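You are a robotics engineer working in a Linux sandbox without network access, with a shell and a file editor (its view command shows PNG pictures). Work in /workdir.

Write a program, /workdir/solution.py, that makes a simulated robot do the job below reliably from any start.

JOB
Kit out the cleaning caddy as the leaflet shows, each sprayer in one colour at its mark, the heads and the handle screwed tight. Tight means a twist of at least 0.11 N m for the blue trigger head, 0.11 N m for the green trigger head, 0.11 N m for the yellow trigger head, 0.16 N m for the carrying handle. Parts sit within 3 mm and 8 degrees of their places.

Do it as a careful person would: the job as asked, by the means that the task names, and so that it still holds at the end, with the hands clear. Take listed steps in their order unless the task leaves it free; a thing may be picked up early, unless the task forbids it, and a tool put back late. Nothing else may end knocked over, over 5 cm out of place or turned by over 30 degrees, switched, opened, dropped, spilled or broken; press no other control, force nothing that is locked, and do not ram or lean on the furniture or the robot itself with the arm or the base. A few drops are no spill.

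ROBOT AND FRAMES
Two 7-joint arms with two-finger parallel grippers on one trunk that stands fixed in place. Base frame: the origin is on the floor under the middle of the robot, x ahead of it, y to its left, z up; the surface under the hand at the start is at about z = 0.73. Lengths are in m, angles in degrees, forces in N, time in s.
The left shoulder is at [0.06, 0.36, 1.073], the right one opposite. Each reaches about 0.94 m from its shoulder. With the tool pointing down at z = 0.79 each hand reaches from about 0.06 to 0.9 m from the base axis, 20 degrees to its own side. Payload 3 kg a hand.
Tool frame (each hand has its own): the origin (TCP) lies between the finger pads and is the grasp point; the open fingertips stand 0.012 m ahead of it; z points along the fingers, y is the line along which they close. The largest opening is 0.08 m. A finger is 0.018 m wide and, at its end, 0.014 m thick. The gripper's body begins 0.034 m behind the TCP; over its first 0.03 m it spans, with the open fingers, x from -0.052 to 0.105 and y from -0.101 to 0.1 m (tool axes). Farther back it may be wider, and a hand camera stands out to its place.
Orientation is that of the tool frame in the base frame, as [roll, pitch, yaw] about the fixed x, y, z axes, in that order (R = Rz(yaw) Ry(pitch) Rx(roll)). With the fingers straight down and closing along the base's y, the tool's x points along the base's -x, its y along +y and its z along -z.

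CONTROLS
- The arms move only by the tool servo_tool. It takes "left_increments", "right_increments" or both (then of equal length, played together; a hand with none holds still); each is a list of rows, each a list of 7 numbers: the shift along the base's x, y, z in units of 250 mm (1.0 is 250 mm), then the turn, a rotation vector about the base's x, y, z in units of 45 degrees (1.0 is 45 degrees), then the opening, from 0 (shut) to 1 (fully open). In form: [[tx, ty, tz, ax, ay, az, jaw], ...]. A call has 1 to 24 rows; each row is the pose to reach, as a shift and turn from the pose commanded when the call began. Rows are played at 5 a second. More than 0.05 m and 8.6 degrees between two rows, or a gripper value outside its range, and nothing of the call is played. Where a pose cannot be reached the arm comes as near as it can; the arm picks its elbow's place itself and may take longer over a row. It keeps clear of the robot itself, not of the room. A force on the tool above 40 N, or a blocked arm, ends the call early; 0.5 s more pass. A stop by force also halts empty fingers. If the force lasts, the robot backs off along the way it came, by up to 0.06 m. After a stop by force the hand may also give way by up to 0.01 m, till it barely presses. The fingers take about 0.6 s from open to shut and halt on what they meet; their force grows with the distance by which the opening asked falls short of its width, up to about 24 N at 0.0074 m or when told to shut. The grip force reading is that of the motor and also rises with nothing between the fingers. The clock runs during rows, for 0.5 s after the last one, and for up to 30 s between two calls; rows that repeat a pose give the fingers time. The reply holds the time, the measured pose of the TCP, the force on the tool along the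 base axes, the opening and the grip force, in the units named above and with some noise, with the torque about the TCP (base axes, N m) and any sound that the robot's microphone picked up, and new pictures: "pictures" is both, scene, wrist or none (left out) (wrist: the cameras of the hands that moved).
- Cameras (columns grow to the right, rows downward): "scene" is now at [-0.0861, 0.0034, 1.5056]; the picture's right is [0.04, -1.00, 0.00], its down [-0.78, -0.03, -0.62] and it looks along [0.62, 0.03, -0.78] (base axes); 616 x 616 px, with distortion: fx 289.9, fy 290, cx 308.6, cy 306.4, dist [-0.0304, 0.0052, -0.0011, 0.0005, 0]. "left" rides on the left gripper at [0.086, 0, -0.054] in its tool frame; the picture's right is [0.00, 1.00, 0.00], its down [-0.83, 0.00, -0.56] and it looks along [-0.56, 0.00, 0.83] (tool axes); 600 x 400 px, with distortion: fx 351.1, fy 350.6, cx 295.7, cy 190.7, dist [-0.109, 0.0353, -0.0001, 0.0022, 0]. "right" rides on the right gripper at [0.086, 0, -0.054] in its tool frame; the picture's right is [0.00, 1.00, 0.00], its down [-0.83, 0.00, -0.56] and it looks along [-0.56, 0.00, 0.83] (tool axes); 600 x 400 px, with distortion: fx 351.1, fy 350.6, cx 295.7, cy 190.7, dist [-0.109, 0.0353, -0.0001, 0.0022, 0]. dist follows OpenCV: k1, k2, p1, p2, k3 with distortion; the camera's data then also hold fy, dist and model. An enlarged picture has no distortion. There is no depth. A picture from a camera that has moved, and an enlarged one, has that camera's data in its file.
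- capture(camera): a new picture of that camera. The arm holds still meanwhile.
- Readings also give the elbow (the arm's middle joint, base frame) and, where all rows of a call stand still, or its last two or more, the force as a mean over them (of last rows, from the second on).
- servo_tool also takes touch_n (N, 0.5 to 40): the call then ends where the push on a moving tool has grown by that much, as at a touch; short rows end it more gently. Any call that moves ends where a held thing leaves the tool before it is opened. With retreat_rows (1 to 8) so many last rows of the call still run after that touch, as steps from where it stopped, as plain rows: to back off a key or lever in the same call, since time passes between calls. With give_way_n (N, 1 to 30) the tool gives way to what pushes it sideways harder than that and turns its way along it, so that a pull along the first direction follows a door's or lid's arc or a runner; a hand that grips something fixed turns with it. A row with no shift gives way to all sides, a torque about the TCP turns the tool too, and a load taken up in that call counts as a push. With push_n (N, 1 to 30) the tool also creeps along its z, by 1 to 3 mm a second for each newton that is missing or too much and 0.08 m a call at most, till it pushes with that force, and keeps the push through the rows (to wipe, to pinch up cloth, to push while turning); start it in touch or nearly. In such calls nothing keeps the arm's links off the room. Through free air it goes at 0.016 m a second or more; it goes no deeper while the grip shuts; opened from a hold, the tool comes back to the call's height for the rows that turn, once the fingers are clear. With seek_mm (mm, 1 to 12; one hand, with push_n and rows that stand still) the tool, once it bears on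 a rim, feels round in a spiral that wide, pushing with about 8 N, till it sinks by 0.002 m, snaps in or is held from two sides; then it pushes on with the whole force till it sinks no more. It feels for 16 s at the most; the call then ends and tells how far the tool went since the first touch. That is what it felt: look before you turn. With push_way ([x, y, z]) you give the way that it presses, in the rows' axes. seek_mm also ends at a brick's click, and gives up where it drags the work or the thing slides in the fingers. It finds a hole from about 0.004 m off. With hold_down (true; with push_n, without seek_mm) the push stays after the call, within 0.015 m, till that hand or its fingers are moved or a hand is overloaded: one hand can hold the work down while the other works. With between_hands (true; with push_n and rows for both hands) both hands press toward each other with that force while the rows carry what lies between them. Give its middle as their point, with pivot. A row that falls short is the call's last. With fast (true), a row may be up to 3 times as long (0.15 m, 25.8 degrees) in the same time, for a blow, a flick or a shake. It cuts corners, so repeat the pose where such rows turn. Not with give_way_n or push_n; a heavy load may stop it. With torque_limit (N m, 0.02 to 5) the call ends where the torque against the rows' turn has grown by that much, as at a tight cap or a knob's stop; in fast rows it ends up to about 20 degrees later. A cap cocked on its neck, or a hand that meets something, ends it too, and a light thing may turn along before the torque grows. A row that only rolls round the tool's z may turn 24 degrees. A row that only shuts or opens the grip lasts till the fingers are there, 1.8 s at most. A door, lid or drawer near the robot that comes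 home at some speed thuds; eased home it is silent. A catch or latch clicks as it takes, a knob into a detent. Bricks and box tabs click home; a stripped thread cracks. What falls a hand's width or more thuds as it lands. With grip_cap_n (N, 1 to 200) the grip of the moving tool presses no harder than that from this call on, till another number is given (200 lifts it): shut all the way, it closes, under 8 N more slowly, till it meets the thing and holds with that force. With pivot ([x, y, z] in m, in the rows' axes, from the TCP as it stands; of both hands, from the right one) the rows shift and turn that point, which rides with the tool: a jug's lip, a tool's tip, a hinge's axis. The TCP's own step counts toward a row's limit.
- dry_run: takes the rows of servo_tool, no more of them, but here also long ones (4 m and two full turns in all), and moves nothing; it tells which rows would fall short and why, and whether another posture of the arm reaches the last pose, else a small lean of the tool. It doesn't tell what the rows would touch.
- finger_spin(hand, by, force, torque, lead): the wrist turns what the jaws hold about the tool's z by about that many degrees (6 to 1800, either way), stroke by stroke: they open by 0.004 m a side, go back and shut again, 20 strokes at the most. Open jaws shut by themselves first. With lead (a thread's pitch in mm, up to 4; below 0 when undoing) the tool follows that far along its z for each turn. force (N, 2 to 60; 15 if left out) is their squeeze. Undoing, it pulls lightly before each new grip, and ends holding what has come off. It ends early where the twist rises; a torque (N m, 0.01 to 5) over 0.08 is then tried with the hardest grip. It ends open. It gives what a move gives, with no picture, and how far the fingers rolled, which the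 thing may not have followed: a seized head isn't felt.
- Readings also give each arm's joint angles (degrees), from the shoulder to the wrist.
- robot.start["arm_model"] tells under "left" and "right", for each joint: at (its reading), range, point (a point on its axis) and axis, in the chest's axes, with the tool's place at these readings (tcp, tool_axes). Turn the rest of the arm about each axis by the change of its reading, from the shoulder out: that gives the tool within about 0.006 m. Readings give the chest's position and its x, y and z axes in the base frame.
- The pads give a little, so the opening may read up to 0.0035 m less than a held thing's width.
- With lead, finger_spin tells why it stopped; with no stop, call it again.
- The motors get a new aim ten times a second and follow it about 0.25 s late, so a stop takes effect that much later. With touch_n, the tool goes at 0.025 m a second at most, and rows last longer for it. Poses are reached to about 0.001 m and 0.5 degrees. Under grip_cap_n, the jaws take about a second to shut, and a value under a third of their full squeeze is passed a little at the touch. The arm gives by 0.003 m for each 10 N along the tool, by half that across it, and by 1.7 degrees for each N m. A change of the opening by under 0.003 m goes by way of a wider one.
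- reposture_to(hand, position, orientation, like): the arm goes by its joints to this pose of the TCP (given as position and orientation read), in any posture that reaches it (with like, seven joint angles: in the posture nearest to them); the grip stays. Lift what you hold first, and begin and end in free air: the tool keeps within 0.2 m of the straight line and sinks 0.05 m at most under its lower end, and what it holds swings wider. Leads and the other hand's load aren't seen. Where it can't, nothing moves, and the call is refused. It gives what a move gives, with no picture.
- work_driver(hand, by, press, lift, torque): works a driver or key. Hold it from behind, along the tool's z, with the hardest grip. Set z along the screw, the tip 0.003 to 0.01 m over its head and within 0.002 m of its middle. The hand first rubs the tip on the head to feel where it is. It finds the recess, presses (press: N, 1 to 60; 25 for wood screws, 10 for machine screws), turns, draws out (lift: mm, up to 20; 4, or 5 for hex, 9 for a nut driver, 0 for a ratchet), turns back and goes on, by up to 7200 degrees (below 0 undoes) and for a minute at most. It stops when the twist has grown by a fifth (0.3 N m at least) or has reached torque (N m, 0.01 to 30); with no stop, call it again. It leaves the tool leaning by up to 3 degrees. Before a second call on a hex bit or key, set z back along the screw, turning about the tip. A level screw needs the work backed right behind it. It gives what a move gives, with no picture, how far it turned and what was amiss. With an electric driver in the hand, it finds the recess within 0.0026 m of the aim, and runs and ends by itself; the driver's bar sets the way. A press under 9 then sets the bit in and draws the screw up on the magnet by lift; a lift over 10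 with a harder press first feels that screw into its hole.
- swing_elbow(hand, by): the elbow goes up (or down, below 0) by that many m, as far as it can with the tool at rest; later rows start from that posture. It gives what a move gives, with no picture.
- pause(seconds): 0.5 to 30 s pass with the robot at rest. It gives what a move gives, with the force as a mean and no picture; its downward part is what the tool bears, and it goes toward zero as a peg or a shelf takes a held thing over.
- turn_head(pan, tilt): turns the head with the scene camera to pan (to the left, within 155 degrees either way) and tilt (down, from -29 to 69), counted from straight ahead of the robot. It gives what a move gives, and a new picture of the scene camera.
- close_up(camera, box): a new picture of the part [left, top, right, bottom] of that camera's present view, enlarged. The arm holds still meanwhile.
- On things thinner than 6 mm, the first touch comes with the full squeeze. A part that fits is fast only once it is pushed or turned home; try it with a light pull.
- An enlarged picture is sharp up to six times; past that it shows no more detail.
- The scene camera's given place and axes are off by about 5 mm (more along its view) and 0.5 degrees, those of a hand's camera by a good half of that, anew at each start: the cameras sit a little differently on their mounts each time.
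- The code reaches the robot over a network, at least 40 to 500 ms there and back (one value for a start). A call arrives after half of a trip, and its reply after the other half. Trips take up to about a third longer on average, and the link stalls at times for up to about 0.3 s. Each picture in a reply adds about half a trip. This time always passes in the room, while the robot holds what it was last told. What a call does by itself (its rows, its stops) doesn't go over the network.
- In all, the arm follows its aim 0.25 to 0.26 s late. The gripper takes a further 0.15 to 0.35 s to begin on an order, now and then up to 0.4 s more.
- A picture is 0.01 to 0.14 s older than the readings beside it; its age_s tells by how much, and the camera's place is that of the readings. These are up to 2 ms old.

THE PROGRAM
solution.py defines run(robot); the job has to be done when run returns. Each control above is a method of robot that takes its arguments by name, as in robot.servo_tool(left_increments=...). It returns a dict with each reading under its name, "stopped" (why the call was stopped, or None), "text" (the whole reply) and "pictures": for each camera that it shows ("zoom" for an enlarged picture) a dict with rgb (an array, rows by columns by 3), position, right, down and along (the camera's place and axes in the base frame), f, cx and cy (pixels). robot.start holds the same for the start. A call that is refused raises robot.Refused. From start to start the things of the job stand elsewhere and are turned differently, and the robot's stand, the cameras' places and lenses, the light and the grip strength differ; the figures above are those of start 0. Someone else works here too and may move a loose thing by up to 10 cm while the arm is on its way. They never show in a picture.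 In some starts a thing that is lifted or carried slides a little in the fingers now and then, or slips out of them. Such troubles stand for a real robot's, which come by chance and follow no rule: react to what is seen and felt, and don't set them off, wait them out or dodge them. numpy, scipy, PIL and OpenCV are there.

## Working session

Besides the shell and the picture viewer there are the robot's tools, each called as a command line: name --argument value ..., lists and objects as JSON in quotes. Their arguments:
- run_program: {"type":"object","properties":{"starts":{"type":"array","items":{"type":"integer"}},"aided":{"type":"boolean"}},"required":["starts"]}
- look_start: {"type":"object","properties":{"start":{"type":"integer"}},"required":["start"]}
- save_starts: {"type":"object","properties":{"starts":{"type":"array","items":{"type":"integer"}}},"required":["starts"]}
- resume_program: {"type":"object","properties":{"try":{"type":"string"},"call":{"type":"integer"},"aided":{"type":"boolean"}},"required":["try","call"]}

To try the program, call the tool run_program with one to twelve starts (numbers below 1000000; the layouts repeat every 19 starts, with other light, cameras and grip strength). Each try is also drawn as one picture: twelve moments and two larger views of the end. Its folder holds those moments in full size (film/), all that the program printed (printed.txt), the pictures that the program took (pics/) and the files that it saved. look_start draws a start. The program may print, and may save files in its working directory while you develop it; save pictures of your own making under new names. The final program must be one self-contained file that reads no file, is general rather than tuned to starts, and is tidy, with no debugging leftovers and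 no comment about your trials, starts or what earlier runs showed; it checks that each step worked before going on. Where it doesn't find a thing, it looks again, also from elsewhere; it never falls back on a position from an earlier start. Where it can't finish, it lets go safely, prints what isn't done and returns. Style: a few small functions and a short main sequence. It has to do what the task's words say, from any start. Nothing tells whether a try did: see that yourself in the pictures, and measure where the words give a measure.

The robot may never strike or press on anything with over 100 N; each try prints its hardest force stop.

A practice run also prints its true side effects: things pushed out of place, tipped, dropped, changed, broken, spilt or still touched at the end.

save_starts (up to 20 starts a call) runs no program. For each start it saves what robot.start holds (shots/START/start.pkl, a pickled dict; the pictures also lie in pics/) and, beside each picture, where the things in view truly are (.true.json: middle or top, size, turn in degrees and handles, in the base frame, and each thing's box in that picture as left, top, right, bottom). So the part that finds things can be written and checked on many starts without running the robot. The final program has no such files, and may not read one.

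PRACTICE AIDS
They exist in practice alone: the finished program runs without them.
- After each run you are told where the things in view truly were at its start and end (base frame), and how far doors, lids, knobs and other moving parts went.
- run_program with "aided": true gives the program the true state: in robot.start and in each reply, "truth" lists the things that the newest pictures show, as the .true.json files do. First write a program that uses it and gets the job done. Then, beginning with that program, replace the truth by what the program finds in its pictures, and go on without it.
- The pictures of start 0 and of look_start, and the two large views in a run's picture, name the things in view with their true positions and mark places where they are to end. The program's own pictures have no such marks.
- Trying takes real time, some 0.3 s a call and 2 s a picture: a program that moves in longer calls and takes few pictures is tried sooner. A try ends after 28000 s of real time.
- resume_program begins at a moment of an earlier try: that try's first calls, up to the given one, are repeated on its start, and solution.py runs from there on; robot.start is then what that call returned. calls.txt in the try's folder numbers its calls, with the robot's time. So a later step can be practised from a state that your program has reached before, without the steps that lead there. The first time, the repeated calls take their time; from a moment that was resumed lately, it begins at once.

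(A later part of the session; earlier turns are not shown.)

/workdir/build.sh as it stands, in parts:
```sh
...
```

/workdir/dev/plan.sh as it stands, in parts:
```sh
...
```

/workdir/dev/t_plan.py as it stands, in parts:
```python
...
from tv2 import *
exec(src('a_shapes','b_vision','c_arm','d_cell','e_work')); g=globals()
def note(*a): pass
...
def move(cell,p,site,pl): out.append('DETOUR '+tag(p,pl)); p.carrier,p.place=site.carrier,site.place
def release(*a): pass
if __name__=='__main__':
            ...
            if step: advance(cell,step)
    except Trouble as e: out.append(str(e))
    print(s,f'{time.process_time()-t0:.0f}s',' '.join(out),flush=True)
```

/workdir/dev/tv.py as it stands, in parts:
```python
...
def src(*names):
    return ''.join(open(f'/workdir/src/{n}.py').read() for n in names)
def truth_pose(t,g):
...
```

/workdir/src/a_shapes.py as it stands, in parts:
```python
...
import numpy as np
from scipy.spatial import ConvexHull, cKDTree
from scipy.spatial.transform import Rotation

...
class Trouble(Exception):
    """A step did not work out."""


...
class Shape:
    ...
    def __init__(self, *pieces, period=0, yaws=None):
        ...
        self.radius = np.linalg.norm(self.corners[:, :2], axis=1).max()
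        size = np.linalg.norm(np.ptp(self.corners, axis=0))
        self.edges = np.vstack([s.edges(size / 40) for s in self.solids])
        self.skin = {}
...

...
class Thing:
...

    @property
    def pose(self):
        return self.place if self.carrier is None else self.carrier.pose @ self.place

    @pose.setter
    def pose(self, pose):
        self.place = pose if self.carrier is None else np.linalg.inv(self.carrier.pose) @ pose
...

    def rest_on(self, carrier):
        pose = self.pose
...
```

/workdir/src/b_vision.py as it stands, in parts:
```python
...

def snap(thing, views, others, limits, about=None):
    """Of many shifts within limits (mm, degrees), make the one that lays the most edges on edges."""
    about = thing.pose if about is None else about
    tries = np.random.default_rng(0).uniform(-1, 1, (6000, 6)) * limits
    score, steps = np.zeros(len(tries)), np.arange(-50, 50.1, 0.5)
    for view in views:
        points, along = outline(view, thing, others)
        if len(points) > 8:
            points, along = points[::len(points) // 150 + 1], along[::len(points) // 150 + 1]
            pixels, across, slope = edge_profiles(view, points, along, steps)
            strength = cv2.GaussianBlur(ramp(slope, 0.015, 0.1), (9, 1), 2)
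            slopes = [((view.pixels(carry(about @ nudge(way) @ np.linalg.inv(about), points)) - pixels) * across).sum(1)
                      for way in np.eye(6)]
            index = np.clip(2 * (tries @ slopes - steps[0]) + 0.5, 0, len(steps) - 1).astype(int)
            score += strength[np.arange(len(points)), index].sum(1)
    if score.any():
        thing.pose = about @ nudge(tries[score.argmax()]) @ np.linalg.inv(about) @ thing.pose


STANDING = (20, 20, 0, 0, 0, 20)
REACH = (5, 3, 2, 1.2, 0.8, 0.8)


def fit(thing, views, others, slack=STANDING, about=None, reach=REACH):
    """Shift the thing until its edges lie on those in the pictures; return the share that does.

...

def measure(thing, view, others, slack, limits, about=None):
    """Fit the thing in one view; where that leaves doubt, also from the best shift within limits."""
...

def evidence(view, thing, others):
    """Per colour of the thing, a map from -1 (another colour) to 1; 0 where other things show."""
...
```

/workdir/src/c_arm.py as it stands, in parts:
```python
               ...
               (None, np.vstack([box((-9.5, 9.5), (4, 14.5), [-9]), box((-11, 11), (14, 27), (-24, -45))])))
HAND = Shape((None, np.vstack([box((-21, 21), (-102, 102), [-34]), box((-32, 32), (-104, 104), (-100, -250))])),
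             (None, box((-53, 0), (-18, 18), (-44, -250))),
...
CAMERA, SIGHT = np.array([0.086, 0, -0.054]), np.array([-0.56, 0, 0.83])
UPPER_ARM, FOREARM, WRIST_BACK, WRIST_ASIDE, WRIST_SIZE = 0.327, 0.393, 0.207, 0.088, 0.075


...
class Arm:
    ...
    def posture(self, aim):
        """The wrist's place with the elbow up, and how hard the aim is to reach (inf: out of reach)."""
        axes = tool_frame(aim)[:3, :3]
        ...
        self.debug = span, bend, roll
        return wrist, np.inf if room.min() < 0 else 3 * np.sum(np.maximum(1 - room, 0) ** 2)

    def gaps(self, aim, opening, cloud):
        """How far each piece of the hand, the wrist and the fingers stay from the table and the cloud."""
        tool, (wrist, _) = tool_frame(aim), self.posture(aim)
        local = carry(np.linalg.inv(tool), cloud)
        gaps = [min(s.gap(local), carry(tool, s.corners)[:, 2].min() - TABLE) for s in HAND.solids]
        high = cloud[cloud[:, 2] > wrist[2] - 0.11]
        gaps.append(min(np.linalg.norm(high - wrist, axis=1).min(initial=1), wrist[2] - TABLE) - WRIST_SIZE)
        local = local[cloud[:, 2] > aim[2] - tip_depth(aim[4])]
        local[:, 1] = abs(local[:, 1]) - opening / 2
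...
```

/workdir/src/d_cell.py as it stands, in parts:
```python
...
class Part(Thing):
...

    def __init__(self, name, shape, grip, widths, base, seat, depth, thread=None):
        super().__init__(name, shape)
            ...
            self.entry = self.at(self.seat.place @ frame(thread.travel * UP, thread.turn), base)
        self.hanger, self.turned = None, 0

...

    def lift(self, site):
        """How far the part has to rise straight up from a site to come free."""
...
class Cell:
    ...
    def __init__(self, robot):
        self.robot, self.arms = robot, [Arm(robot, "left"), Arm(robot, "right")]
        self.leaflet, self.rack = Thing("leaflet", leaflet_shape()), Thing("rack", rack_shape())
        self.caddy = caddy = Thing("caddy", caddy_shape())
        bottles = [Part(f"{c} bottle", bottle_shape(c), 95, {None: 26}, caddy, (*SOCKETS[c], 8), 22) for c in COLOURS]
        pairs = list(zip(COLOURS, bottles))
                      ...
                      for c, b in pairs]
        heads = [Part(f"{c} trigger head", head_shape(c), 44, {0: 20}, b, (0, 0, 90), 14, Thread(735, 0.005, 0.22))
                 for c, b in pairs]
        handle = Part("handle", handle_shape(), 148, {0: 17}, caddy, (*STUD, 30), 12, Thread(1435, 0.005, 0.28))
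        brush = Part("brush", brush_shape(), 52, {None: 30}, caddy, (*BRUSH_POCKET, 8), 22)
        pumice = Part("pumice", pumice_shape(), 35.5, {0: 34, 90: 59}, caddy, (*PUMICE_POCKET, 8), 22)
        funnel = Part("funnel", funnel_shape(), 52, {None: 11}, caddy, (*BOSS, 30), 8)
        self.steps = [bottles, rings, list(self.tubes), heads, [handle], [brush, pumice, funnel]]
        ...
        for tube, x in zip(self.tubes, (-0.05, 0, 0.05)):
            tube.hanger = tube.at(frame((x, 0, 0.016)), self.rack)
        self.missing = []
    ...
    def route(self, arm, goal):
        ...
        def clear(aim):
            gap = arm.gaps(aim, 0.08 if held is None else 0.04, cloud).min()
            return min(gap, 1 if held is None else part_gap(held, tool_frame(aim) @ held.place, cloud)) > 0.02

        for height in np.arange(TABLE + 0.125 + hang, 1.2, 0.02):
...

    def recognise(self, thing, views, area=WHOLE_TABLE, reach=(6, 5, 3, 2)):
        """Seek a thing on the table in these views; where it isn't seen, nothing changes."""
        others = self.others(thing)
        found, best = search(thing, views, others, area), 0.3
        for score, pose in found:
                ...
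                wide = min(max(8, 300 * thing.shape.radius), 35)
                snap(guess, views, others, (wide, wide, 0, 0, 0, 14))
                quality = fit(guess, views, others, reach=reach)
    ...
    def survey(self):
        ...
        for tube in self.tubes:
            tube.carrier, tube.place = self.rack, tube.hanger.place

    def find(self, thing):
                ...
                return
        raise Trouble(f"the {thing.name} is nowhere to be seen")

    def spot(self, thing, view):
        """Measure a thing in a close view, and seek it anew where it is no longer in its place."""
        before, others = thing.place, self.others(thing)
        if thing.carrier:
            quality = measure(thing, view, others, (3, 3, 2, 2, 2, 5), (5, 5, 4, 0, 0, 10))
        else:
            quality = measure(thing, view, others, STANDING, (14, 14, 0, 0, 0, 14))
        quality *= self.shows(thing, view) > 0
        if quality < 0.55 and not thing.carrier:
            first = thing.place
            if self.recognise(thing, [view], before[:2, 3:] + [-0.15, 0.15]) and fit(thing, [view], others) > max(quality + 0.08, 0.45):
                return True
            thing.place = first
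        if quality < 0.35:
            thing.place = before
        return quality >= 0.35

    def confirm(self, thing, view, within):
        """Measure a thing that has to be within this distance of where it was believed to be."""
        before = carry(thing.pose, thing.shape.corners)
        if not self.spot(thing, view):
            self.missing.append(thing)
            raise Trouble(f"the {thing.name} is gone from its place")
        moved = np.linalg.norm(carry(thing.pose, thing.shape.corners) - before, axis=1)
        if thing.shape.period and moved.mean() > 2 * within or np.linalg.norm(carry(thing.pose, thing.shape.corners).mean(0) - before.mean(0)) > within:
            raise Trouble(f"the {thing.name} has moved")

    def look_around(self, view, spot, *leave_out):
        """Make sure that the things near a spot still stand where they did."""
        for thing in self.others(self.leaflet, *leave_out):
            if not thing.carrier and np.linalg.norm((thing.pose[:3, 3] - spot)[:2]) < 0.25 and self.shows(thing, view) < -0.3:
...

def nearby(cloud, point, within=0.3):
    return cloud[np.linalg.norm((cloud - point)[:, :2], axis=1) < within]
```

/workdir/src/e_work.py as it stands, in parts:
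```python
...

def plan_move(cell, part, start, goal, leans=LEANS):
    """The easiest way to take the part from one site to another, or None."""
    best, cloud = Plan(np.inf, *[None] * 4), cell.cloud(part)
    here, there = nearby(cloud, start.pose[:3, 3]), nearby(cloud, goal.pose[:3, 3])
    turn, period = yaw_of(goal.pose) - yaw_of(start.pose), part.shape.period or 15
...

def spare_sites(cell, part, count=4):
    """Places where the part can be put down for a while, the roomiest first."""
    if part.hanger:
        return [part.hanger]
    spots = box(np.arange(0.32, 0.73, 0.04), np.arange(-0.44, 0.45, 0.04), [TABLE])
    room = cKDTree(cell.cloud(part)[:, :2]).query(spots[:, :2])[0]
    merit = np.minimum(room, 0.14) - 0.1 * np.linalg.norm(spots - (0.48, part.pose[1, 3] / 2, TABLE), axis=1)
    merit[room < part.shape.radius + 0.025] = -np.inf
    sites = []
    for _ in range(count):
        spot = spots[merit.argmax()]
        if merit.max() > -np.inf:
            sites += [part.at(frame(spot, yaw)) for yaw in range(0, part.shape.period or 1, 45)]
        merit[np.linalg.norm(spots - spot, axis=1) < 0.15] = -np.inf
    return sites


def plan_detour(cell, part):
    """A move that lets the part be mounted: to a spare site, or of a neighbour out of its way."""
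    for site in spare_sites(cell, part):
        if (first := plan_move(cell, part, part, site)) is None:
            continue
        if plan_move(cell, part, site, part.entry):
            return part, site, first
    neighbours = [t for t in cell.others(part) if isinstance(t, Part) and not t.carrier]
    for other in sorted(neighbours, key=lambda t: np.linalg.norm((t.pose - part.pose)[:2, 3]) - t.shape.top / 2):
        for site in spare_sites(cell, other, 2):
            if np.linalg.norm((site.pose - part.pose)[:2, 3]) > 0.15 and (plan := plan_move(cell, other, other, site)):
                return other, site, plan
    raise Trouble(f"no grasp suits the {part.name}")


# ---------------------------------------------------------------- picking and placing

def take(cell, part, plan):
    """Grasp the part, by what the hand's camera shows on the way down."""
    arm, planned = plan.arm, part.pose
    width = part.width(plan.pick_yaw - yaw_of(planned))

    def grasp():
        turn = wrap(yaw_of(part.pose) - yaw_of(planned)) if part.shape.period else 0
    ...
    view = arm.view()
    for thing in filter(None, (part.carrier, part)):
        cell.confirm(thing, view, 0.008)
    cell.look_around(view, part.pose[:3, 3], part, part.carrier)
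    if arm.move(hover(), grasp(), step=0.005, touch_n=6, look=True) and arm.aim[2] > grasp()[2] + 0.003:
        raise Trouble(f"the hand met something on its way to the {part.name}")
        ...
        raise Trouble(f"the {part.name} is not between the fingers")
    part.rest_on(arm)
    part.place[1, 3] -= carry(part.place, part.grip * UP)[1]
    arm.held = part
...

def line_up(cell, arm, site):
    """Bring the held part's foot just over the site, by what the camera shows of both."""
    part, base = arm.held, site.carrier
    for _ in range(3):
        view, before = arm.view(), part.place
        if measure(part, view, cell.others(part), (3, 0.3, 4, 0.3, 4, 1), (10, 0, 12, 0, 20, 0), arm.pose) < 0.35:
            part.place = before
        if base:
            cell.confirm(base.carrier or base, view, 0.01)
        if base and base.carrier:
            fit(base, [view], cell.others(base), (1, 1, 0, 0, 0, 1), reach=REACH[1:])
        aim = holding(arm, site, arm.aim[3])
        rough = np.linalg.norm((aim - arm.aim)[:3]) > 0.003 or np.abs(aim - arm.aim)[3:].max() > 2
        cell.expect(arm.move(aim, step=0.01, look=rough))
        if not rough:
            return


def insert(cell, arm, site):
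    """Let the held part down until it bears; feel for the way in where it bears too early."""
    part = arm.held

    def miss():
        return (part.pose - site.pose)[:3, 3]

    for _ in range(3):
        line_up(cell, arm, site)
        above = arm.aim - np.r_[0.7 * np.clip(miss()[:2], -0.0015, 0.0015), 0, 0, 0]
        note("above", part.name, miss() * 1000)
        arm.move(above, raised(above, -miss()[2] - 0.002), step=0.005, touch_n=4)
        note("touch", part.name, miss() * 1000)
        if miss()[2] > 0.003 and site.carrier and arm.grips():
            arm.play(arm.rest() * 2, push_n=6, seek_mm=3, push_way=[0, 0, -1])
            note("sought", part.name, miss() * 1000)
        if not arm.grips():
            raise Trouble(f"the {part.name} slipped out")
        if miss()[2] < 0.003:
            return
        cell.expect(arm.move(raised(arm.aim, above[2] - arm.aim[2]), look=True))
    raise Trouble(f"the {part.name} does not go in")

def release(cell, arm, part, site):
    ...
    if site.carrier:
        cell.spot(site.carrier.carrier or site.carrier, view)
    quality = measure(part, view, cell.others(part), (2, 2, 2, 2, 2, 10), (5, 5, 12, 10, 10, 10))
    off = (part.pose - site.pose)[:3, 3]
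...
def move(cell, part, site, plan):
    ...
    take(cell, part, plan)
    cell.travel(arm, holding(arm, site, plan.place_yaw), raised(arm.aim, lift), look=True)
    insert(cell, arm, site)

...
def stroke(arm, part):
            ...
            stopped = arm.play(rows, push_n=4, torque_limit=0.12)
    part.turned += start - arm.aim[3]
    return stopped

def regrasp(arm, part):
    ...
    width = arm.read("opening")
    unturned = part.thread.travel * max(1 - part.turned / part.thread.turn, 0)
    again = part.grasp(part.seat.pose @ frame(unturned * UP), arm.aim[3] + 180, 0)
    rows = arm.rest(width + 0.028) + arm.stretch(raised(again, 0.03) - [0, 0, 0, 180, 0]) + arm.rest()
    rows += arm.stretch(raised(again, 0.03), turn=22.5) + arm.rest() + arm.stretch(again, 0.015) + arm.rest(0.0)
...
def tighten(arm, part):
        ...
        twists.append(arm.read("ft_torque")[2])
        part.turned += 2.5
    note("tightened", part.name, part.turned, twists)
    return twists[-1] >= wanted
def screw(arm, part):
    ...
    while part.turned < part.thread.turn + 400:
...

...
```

View /workdir/dev/a.png

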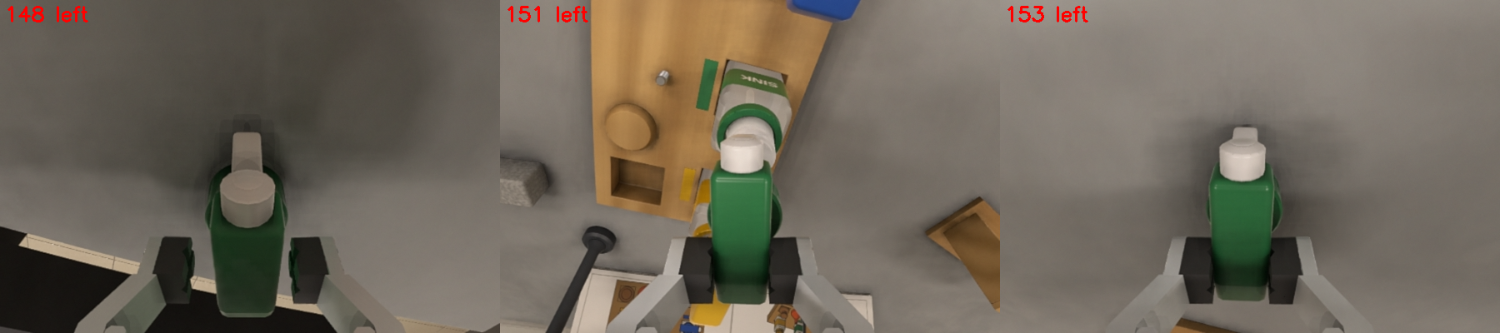

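```bash
cd /workdir && cat > dev/ed.py <<'EOF'
def sub(path, old, new):
    path='/workdir/src/'+path+'.py'
    s=open(path).read(); assert s.count(old)==1, (path, old, s.count(old)); open(path,'w').write(s.replace(old,new))
def between(path, a, b, new):
    path='/workdir/src/'+path+'.py'
    s=open(path).read(); i=s.index(a); j=s.index(b,i+1) if b else len(s); open(path,'w').write(s[:i]+new+s[j:])
EOF
cat > /tmp/e.py <<'EOF'
import sys; sys.path.insert(0,'/workdir/dev')
from ed import *
between('b_vision','def snap(','STANDING =','''def snap(thing, views, others, limits, about=None):
    """Of many shifts within limits (mm, degrees), make the one that lays the most edges on edges."""
    about = thing.pose if about is None else about
    steps, profiles = np.arange(-70, 70.1, 0.5), []
    for view in views:
        points, along = outline(view, thing, others)
        if len(points) > 8:
            points, along = points[::len(points) // 150 + 1], along[::len(points) // 150 + 1]
            pixels, across, slope = edge_profiles(view, points, along, steps)
            slopes = [((view.pixels(carry(about @ nudge(way) @ np.linalg.inv(about), points)) - pixels) * across).sum(1)
                      for way in np.eye(6)]
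            profiles.append((np.array(slopes), ramp(slope, 0.015, 0.1)))
    tries, random = np.zeros((1, 6)), np.random.default_rng(0)
    for spread, blur in ((1, 4), (0.15, 2)) if profiles else ():
        tries = np.clip(np.resize(tries, (4000, 6)) + random.uniform(-spread, spread, (4000, 6)) * limits,
                        np.negative(limits), limits)
        score = 0
        for slopes, strength in profiles:
            index = np.clip(2 * (tries @ slopes - steps[0]) + 0.5, 0, len(steps) - 1).astype(int)
            score += cv2.GaussianBlur(strength, (4 * blur + 1, 1), blur)[np.arange(len(strength)), index].sum(1)
        tries = tries[np.argsort(-score)[:20]]
    thing.pose = about @ nudge(tries[0]) @ np.linalg.inv(about) @ thing.pose


''')
between('b_vision','def measure(','def evidence(','''def measure(thing, view, others, slack, limits, about=None, doubt=0.8):
    """Fit the thing in one view; where that leaves doubt, also from the best shifts within limits."""
    rival = thing.at(thing.pose)
    quality = fit(thing, [view], others, slack, about)
    for _ in range(2):
        if quality < doubt:
            snap(rival, [view], others, limits, about)
            better = fit(rival, [view], others, slack, about)
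            if better > quality + 0.07:
                thing.pose, quality = rival.pose, better
    return quality


''')
sub('a_shapes','''        size = np.linalg.norm(np.ptp(self.corners, axis=0))
''','''        self.leeway = np.clip(1.7 / self.radius, 14, 45) if period else 0  # how far off a first guess at its turn may be
        size = np.linalg.norm(np.ptp(self.corners, axis=0))
''')
sub('d_cell','snap(guess, views, others, (wide, wide, 0, 0, 0, 14))','snap(guess, views, others, (wide, wide, 0, 0, 0, thing.shape.leeway))')
between('d_cell','    def spot(self','    def look_around(','''    def spot(self, thing, view):
        """Measure a thing in a close view, and seek it anew where it is no longer in its place."""
        before, others = thing.place, self.others(thing)
        if thing.carrier:
            quality = measure(thing, view, others, (3, 3, 2, 2, 2, 5), (5, 5, 4, 0, 0, 10), doubt=0.4)
        else:
            quality = measure(thing, view, others, STANDING, (14, 14, 0, 0, 0, thing.shape.leeway))
        if quality < 0.6 and self.shows(thing, view) < -0.1:
            quality = 0
        if quality < 0.6 and not thing.carrier:
            rival = thing.at(before)
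            if self.recognise(rival, [view], before[:2, 3:] + [-0.15, 0.15], others=others):
                if (better := fit(rival, [view], others)) > max(quality + 0.07, 0.45):
                    thing.place, quality = rival.place, better
        if quality < 0.35:
            thing.place = before
        return quality >= 0.35

    def confirm(self, thing, view, within):
        """Measure a thing that has to be within this distance of where it was believed to be."""
        before = thing.pose
        if not self.spot(thing, view):
            self.missing.append(thing)
            raise Trouble(f"the {thing.name} is gone from its place")
        turn = wrap(yaw_of(thing.pose) - yaw_of(before), thing.shape.period or 1)
        shift = carry(thing.pose, thing.shape.top / 2 * UP) - carry(before, thing.shape.top / 2 * UP)
        if np.linalg.norm(shift) > within or abs(np.radians(turn)) * thing.shape.radius > within:
            raise Trouble(f"the {thing.name} has moved")

''')
sub('d_cell','''reach=(6, 5, 3, 2)):
        """Seek a thing on the table in these views; where it isn't seen, nothing changes."""
        others = self.others(thing)
''','''reach=(6, 5, 3, 2), others=None):
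        """Seek a thing on the table in these views; where it isn't seen, nothing changes."""
        others = others or self.others(thing)
''')
sub('d_cell','''            gap = arm.gaps(aim, 0.08 if held is None else 0.04, cloud).min()
            return min(gap, 1 if held is None else part_gap(held, tool_frame(aim) @ held.place, cloud)) > 0.02
''','''            return (arm.gaps(aim, 0.08 if held is None else 0.04, cloud).min() > 0.02
                    and (held is None or part_gap(held, tool_frame(aim) @ held.place, cloud) > 0.03))
''')
sub('d_cell','raise Trouble(f"the {thing.name} is nowhere to be seen")','raise Impasse(f"the {thing.name} is nowhere to be seen")')
sub('a_shapes','''    """A step did not work out."""
''','''    """A step did not work out, and may be tried again."""


class Impasse(Exception):
    """The job cannot be finished."""
''')
sub('d_cell','(*SOCKETS[c], 8), 22)','(*SOCKETS[c], 8), 22)')
sub('d_cell','bottle_shape(c), 95, {None: 26}','bottle_shape(c), 93, {None: 26.5}')
sub('d_cell','head_shape(c), 44, {0: 20}','head_shape(c), 43.5, {0: 19.5}')
sub('d_cell','handle_shape(), 148,','handle_shape(), 145,')
sub('d_cell','brush_shape(), 52,','brush_shape(), 51,')
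sub('d_cell','funnel_shape(), 52,','funnel_shape(), 51,')

# arm: forearm
sub('c_arm','''UPPER_ARM, FOREARM, WRIST_BACK, WRIST_ASIDE, WRIST_SIZE = 0.327, 0.393, 0.207, 0.088, 0.075
''','''UPPER_ARM, FOREARM, WRIST_BACK, WRIST_ASIDE = 0.327, 0.393, 0.207, 0.088
# Balls that enclose wrist and forearm: how far each lies toward the elbow and to the side, and its radius.
WRIST = np.array([(0, 0, 0.075), *[(back, side * way, 0.064) for way in (-1, 1) for back, side in
                                   ((0, 0.07), (0.06, 0.075), (0.12, 0.06), (0.2, 0.03))]])
''')
sub('c_arm','''"""The wrist's place with the elbow up, and how hard the aim is to reach (inf: out of reach)."""''',
 '''"""The middles of the wrist's balls with the elbow up, and how hard the aim is to reach (inf: not at all)."""''')
sub('c_arm','''        return wrist, np.inf if''','''        balls = wrist + WRIST[:, :2] @ [-forearm, np.cross(axes[:, 2], aside)]
        return balls, np.inf if''')
sub('c_arm','''        tool, (wrist, _) = tool_frame(aim), self.posture(aim)''','''        tool, (balls, _) = tool_frame(aim), self.posture(aim)''')
sub('c_arm','''        high = cloud[cloud[:, 2] > wrist[2] - 0.11]
        gaps.append(min(np.linalg.norm(high - wrist, axis=1).min(initial=1), wrist[2] - TABLE) - WRIST_SIZE)
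''','''        high = cloud[cloud[:, 2] > balls[:, 2].min() - 0.11]
        gaps.append((np.minimum(cdist(balls, high).min(1, initial=1), balls[:, 2] - TABLE) - WRIST[:, 2]).min())
''')
sub('a_shapes','from scipy.spatial.transform','from scipy.spatial.distance import cdist\nfrom scipy.spatial.transform')
sub('a_shapes','ConvexHull, cKDTree','ConvexHull')
sub('e_work','room = cKDTree(cell.cloud(part)[:, :2]).query(spots[:, :2])[0]','room = cdist(spots[:, :2], cell.cloud(part)[:, :2]).min(1)')

# work
sub('e_work','''    here, there = nearby(cloud, start.pose[:3, 3]), nearby(cloud, goal.pose[:3, 3])''','''    here, there = nearby(cloud, start.pose[:3, 3]), nearby(cloud, goal.pose[:3, 3])''')
sub('d_cell','def nearby(cloud, point, within=0.3):\n    return cloud[np.linalg.norm((cloud - point)[:, :2], axis=1) < within]',
  'def nearby(cloud, point):\n    """The part of the cloud that a hand at this point, or its forearm, may come near."""\n    return cloud[np.linalg.norm((cloud - point)[:, :2], axis=1) < np.where(cloud[:, 2] > TABLE + 0.08, 0.45, 0.3)]')
sub('e_work','''    for thing in filter(None, (part.carrier, part)):
        cell.confirm(thing, view, 0.008)
    cell.look_around(view, part.pose[:3, 3], part, part.carrier)
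''','''    for thing in dict.fromkeys((part.ground, part)):
        cell.confirm(thing, view, 0.01)
    cell.look_around(view, part.pose[:3, 3], part.ground)
''')
sub('a_shapes','''    def rest_on(self''','''    @property
    def ground(self):
        """The thing on the table that bears this one, or else the thing itself."""
        return self.carrier.ground if self.carrier else self

    def rest_on(self''')
sub('e_work','''    part.rest_on(arm)
    part.place[1, 3]''','''    if None not in part.widths:  # flat sides are squared up by the fingers
        part.pose = part.pose @ frame(yaw=wrap(arm.aim[3] - yaw_of(part.pose), 90))
    part.rest_on(arm)
    part.place[1, 3]''')
between('e_work','def line_up(','def release(','''def line_up(cell, arm, site):
    """The aim that has the held part just over the site, by what the camera shows of both."""
    part, base, view = arm.held, site.carrier, arm.view()
    before, spin = part.place, 8 if None in part.widths else 0.3
    if measure(part, view, cell.others(part), (3, 0.3, 4, 0.3, 5, spin), (12, 0, 18, 0, 22, 0), arm.pose) < 0.35:
        part.place = before
    if base:
        cell.confirm(base.ground, view, 0.012)
    if base and base.carrier:
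        fit(base, [view], cell.others(base), (1, 1, 0, 0, 0, 1), reach=REACH[1:])
    aim = holding(arm, site, arm.aim[3])
    seated = raised(aim, -part.lift(site))
    if arm.posture(seated)[1] == np.inf or arm.gaps(seated, arm.read("opening"), cell.cloud(part)).min() < 0:
        raise Trouble(f"the {part.name} has slid too far in the fingers")
    return aim


def approach(cell, arm, site):
    """Bring the held part down to just over the site; return the aim that centres it there."""
    for _ in range(4):
        aim = line_up(cell, arm, site)
        if np.linalg.norm((aim - arm.aim)[:3]) < 0.003 and np.abs(aim - arm.aim)[3:].max() < 2:
            return aim
        if arm.move(backed(aim, arm.aim[2]), aim, step=0.01, touch_n=5, look=True):
            cell.expect(arm.move(backed(arm.aim, arm.aim[2] + 0.015), look=True))
    raise Trouble(f"the {arm.held.name} cannot be lined up")


def insert(cell, arm, site):
    """Let the held part down until it bears; feel for the way in where it bears too early."""
    part = arm.held

    def miss():
        return (part.pose - site.pose)[:3, 3]

    for _ in range(3):
        above = approach(cell, arm, site)
        lag = np.clip(arm.read("position") - arm.aim[:3], -0.002, 0.002)
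        note("above", part.name, lag * 1000)
        above[:3] -= lag * [0.6, 0.6, 1]
        arm.move(above, raised(above, -part.lift(site) - 0.002), step=0.005, touch_n=4)
        note("touch", part.name, miss() * 1000)
        if miss()[2] > 0.003 and site.carrier and arm.grips():
            arm.play(arm.rest() * 2, push_n=6, seek_mm=3, push_way=[0, 0, -1])
            note("sought", part.name, miss() * 1000)
        if not arm.grips():
            raise Trouble(f"the {part.name} slipped out")
        if miss()[2] < 0.003:
            return
        cell.expect(arm.move(raised(arm.aim, above[2] + 0.01 - arm.aim[2]), look=True))
    raise Trouble(f"the {part.name} does not go in")


''')
sub('e_work','cell.spot(site.carrier.carrier or site.carrier, view)','cell.spot(site.ground, view)')
sub('e_work','(2, 2, 2, 2, 2, 10), (5, 5, 12, 10, 10, 10))','(2, 2, 2, 2, 2, 10), (5, 5, 12, 10, 10, 10), doubt=0.35)')
sub('e_work','''    cell.travel(arm, holding(arm, site, plan.place_yaw), raised(arm.aim, lift), look=True)
''','''    over = holding(arm, site, plan.place_yaw)
    cell.travel(arm, backed(over, over[2] + 0.03), raised(arm.aim, lift), look=True)
''')
sub('e_work','''    cell.travel(arm, aim, look=True)
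    insert''','''    cell.travel(arm, backed(aim, aim[2] + 0.04), look=True)
    insert''')
sub('e_work','''    part.turned += start - arm.aim[3]
''','''    part.wind(start - arm.aim[3])
''')
sub('e_work','''        part.turned += 2.5
''','''        part.wind(2.5)
''')
sub('d_cell','''    def lift(self, site):''','''    def wind(self, turn):
        """Note that the part has gone this far down its thread."""
        self.turned += turn
        left = self.thread.travel * max(1 - self.turned / self.thread.turn, 0)
        self.place = self.seat.place @ frame(left * UP, yaw_of(self.place) - turn)

    def lift(self, site):''')
sub('e_work','''    unturned = part.thread.travel * max(1 - part.turned / part.thread.turn, 0)
    again = part.grasp(part.seat.pose @ frame(unturned * UP), arm.aim[3] + 180, 0)
''','''    again = part.grasp(part.pose, arm.aim[3] + 180, 0)
''')
sub('e_work','''    while part.turned < part.thread.turn + 400:''','''    part.rest_on(part.seat.carrier)
    arm.held = None
    while part.turned < part.thread.turn + 400:''')
sub('e_work','''        if part and part.turned:
            part.rest_on(part.seat.carrier)
            arm.held = None
        elif part and not arm.grips():''','''        if part and not arm.grips():''')
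sub('e_work','for attempt in range(15):','for _ in range(len(todo) + 7):')
sub('e_work','raise Trouble("too many setbacks")','raise Impasse("too many setbacks")')
sub('e_work','''    except Trouble as trouble:
        print(f"Stopped''','''    except (Trouble, Impasse) as trouble:
        print(f"Stopped''')
sub('e_work','raise Trouble(f"no grasp suits the {part.name}")','raise Impasse(f"no grasp suits the {part.name}")')
EOF
python /tmp/e.py && sed -i 's/except Trouble as e/except Impasse as e/' dev/t_plan.py && ./build.sh && bash dev/plan.sh | sed -E 's/ [bgy][br]:[lr][0-2] / /g; s/ [bgy][br]:[lr][0-2] / /g; s/ t:l[01]//g'
```

```text
0 10s br:l1 bh:r1 gh:r1 yh:r12/34 (yh:r0) han:r0 bru:r4 pum:r7/34 fun:l12/55
1 16s gr:l2 br:l5/24 bh:r0 gh:l4 yh:r1 han:r0 bru:r2/-12 fun:r8/-44 DETOUR pum:r0 pum:l8/34
2 20s br:l1 gr:l4/24 gh:r5/12 (gh:r0) yh:l6/-12 (yh:r0) bh:r7/24 (bh:r0) han:r1 bru:l2/-12 fun:r12/55 no grasp suits the pumice
3 16s yb:l1/12 br:l4/24 bh:l1 gh:r1 yh:r6/-12 (yh:l0) han:r0 bru:l2/-12 pum:r6/34 DETOUR fun:r0 fun:l10/-44
4 8s yb:l1/12 gh:r2 yh:l3 bh:r10/24 (bh:l0) han:l0 bru:r2 pum:l8/-34 fun:r13/55
5 13s bb:l2/12 gr:l1 yr:l6/34 gh:r1 yh:l1 bh:l8/-12 (bh:l0) han:r1 bru:r5/24 pum:l9/34 fun:l11/-44
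6 11s br:l1 yr:r4 gh:r1 yh:l2 bh:r5/12 (bh:l0) han:r1 bru:r3/-12 fun:r8/-44 DETOUR pum:r1 pum:r10/55
7 12s bb:l5/34 yr:l3/12 gh:l3 yh:l3 bh:l9/24 (bh:l0) han:l0 bru:r2/-12 fun:r8/-44 DETOUR pum:r2 pum:l8/34
8 11s yb:l1/12 gr:l4 yr:l4/24 gh:r2 yh:r1 bh:l7/24 (bh:l0) han:r0 bru:r2/-12 pum:r7/34 fun:r12/55
9 9s br:l2 bh:r1 gh:r1 yh:r7/24 (yh:r0) han:r1 bru:r2/-12 pum:r7/34 fun:l13/55
10 6s gb:l3/-24 yr:l1 bh:r1 gh:r0 yh:r0 han:r0 bru:r2/-12 pum:r6/-34 fun:r8/-44
11 8s br:l3/12 t:r0 yh:l1 gh:r7/24 (gh:l0) bh:r8/-12 (bh:l0) han:r1 bru:r2/-12 pum:r6/-34 fun:r8/-44
12 8s br:l1 bh:r0 gh:r0 yh:l0 han:r0 bru:r7 pum:r6/34 fun:r9/-44
13 32s br:l1 yh:r6/12 (yh:r0) gh:r8/34 (gh:r0) bh:r9/34 (bh:r0) han:r1 bru:r3/-12 DETOUR pum:r2/-12 pum:r7/34 DETOUR fun:r1 fun:l12/55
```

```bash
cd /workdir && cat > dev/t_p2.py <<'EOF'
import sys; sys.path.insert(0,'dev')
import t_plan; from t_plan import *
def mount2(cell,p,pl):
    if pl.cost>5:
        c=cell.cloud(p); a=strain(pl.arm,p,p,pl.pick_yaw,pl.lean,c); b=strain(pl.arm,p,p.entry,pl.place_yaw,pl.lean,c)
        ga=pl.arm.gaps(p.grasp(p.pose,pl.pick_yaw,pl.lean),p.width(pl.pick_yaw-yaw_of(p.pose))+.016,c); gb=pl.arm.gaps(p.grasp(p.entry.pose,pl.place_yaw,pl.lean),p.width(pl.pick_yaw-yaw_of(p.pose))+.016,c)
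        print('  ',tag(p,pl),'at',p.pose[:2,3],f'pick {a:.1f}',(ga*1000).astype(int),f'put {b:.1f}',(gb*1000).astype(int),f'{pl.pick_yaw:.0f} {pl.place_yaw:.0f}')
    p.carrier,p.place=p.seat.carrier,p.seat.place
t_plan.mount=mount2; t_plan.out=[]
for s in eval(sys.argv[1]):
    cell=make(s); print(s,'caddy',cell.caddy.pose[:2,3],round(yaw_of(cell.caddy.pose)),'leaflet',cell.leaflet.pose[:2,3],round(yaw_of(cell.leaflet.pose)))
    try:
      for step in cell.steps:
        while step: advance(cell,step)
    except Impasse as e:
        p=step[0]; c=cell.cloud(p)
        for arm in cell.arms:
            for lean in (-50,-44,-34,-24,24,34,44,55):
                for h in range(-360,360,90):
                    y=yaw_of(p.entry.pose)+h; a=p.grasp(p.entry.pose,y,lean); gp=arm.gaps(a,p.width(h)+.016,c)
                    if gp[:4].min()>0 and abs(y)<270: print(arm.side,lean,round(y),arm.posture(a)[1],np.array(arm.debug),(gp*1000).astype(int))
EOF
python dev/t_p2.py "[0,2,4,13]"
```

```text
0 caddy [ 0.59 -0.01] -90 leaflet [ 0.86 -0.07] -3
   yh:r12/34 at [ 0.53 -0.3 ] pick 2.5 [  7  35  35  35 105  30] put 4.6 [ 35   9  35  35 244  35] 122 105
   pum:r7/34 at [ 0.6  -0.36] pick 0.6 [ 35  35  35  35 129  35] put 2.1 [ 8 35 17 35 35 28] 6 180
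   fun:l12/55 at [ 0.44 -0.09] pick 0.0 [ 35  35  35  35 128  35] put 3.3 [24 35  5 35 88 15] -176 -180
2 caddy [ 0.52 -0.04] -100 leaflet [ 0.76 -0.16] 10
   gh:r5/12 at [ 0.33 -0.46] pick 0.5 [28 35 35 35 58 27] put 3.1 [ 35  35  35  35 218  35] -25 95
   yh:l6/-12 at [ 0.46 -0.28] pick 1.8 [30 16 27 30 82 35] put 3.2 [ 35  35  18  35 225  35] -25 -85
   bh:r7/24 at [ 0.32 -0.37] pick 0.3 [35 35 35 35 49 35] put 3.1 [ 35  35  35  35 199  35] -37 95
   fun:r12/55 at [ 0.46 -0.43] pick 0.0 [32 35 35 35 68 35] put 3.3 [24 35  5 35 94 15] 53 170
4 caddy [0.5  0.05] -175 leaflet [0.82 0.05] -3
   bh:r10/24 at [ 0.44 -0.2 ] pick 3.0 [ 4 21 35 35 88 35] put 4.3 [ 35  35  35  35 193  35] -32 20
   pum:l8/-34 at [ 0.53 -0.2 ] pick 1.3 [35 35 25 35 78 35] put 1.9 [ 8 31 33 35 30 28] 14 -85
   fun:r13/55 at [ 0.46 -0.37] pick 0.0 [ 35  35  35  35 147  35] put 4.9 [ 14  25   6  35 102  16] 56 125
13 caddy [ 0.45 -0.05] -90 leaflet [ 0.76 -0.06] -1
   yh:r6/12 at [ 0.42 -0.26] pick 0.6 [14 35 35 35 79 35] put 3.1 [ 35  35  35  35 121  35] 113 -75
   gh:r8/34 at [ 0.27 -0.32] pick 0.9 [35 35 35 35 35 35] put 3.1 [ 35  35  35  35 198  29] 58 105
   bh:r9/34 at [ 0.52 -0.4 ] pick 0.0 [ 35  35  26  35 100  35] put 3.1 [ 35  35  35  35 209  29] -128 105
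   pum:r7/34 at [ 0.48 -0.36] pick 0.0 [ 35  35  35  35 100  35] put 2.1 [ 8 35 17 35 27 28] 90 180
   fun:l12/55 at [0.4  0.24] pick 0.0 [33 35 35 35 62 35] put 3.3 [24 35  5 35 88 15] -135 -180
```

```bash
cd /workdir && sed -i 's/if gp\[:4\].min()>0 and abs(y)<270/if gp[:4].min()>-0.004 and abs(y)<270/; s/        p=step\[0\]; c=cell.cloud(p)/        p=step[0]; c=cell.cloud(p); print(e,[(short(t),t.pose[:2,3]) for t in cell.others() if not t.carrier], [round(yaw_of(t.pose)) for t in cell.others() if t.carrier])/' dev/t_p2.py && python dev/t_p2.py "[2]" | tail -n +6
```

```text
no grasp suits the pumice [('lea', array([ 0.76, -0.16])), ('cad', array([ 0.52, -0.04])), ('rac', array([0.51, 0.23])), ('pum', array([ 0.37, -0.28]))] [-100, -100, -100, -100, -100, -100, -100, -100, -100, -100, -100, -100, -100, -100, -100]
left 55 -190 inf [   0.4   -60.54 -157.47] [-2 20 35 35 10 22]
left 55 170 inf [  0.4  -60.54 202.53] [-2 20 35 35 10 22]
right 55 -190 inf [   0.51   46.26 -314.34] [-2 20 35 35 67 22]
right 55 170 0.0 [ 0.51 46.26 45.66] [-2 20 35 35 67 22]
```

```bash
cd /workdir && cat > /tmp/e.py <<'EOF'
import sys; sys.path.insert(0,'/workdir/dev')
from ed import *
sub('e_work','''def plan_move(cell, part, start, goal, leans=LEANS):
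    """The easiest way to take the part from one site to another, or None."""
    best, cloud = Plan(np.inf, *[None] * 4), cell.cloud(part)
''','''def plan_move(cell, part, start, goal, leans=LEANS, without=None):
    """The easiest way to take the part from one site to another, or None."""
    best, cloud = Plan(np.inf, *[None] * 4), cell.cloud(part, without)
''')
between('e_work','def spare_sites(','# ---------------------------------------------------------------- picking','''def spare_sites(cell, part, count=4):
    """Places where the part can be put down for a while, the roomiest first."""
    if part.spares:
        return part.spares
    spots = box(np.arange(0.32, 0.73, 0.04), np.arange(-0.44, 0.45, 0.04), [TABLE])
    room = cdist(spots[:, :2], cell.cloud(part)[:, :2]).min(1)
    merit = np.minimum(room, 0.14) - 0.1 * np.linalg.norm(spots - (0.48, part.pose[1, 3] / 2, TABLE), axis=1)
    merit[room < part.shape.radius + 0.025] = -np.inf
    sites = []
    for _ in range(count):
        spot = spots[merit.argmax()]
        if merit.max() > -np.inf:
            sites += [part.at(frame(spot, yaw)) for yaw in range(0, part.shape.period or 1, 45)]
        merit[np.linalg.norm(spots - spot, axis=1) < 0.15] = -np.inf
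    return sites


def plan_clearing(cell, part, site):
    """A move of a neighbour that keeps the hand from holding the part at this site."""
    def distance(thing):
        return cdist(carry(thing.pose, thing.shape.cloud)[:, :2], site.pose[None, :2, 3]).min()

    rack = cell.rack
    if not rack.spares:  # the rack is no part of the caddy, so it is shifted only a little
        rack.spares = [rack.at(frame(shift) @ rack.pose) for shift in lathe((0.033, 0), sides=8)]
    loose = [t for t in cell.others(part) if isinstance(t, Part) and not t.carrier and distance(t) < 0.2]
    for other in sorted(loose, key=lambda t: (not plan_move(cell, part, site, site, without=t), distance(t))):
        for spare in sorted(spare_sites(cell, other), key=lambda s: -min(distance(s), 0.2)):
            clear = part_gap(other, spare.pose, cell.cloud(other, *cell.tubes)) > 0.008
            if clear and distance(spare) > distance(other) + 0.01 and (plan := plan_move(cell, other, other, spare)):
                return other, spare, plan
    raise Impasse(f"there is no room to grasp the {part.name}")


def plan_detour(cell, part):
    """A move after which the part can be mounted: of a neighbour out of its way, or to a spare site."""
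    for site in (part, part.entry):
        if not plan_move(cell, part, site, site):
            return plan_clearing(cell, part, site)
    for site in spare_sites(cell, part):
        if (plan := plan_move(cell, part, part, site)) and plan_move(cell, part, site, part.entry):
            return part, site, plan
    return plan_clearing(cell, part, part)


''')
sub('d_cell','self.hanger, self.turned = None, 0','self.spares, self.turned = [], 0')
sub('d_cell','tube.hanger = tube.at(frame((x, 0, 0.016)), self.rack)','tube.spares = [tube.at(frame((x, 0, 0.016)), self.rack)]')
sub('d_cell','tube.hanger.place','tube.spares[0].place')
sub('d_cell','''        self.leaflet, self.rack = Thing("leaflet", leaflet_shape()), Thing("rack", rack_shape())
''','''        self.leaflet, self.rack = Thing("leaflet", leaflet_shape()), Part("rack", rack_shape(), 103, {0: 43})
''')
sub('d_cell','widths, base, seat, depth, thread=None):','widths, base=None, seat=(0, 0, 0), depth=0, thread=None):')
sub('e_work','isinstance(t, Part) and not t.carrier and distance(t) < 0.2]','isinstance(t, Part) and not t.carrier and distance(t) < 0.2]\n    loose = [t for t in loose if all(other.carrier is not t for other in cell.others())]')
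sub('e_work','cell.cloud(other, *cell.tubes)','cell.cloud(other)')
sub('c_arm','''box((-21, 21), (-102, 102), [-34]), box((-32, 32), (-104, 104), (-100, -250))''','''box((-21, 21), (-101.5, 101.5), [-34]), box((-32, 32), (-103, 103), (-100, -250))''')
EOF
python /tmp/e.py && ./build.sh && python dev/t_plan.py "[2]"
```

```text
2 11s bb:l0 gb:l0 yb:l0 br:l1 yr:l1 gr:l4/24 t:l0 t:l0 t:l0 gh:r5/12 (gh:r0) yh:l6/-12 (yh:r0) bh:r7/24 (bh:r0) han:r1 bru:l2/-12 fun:r12/55 DETOUR rac:l0 pum:r7/34
```

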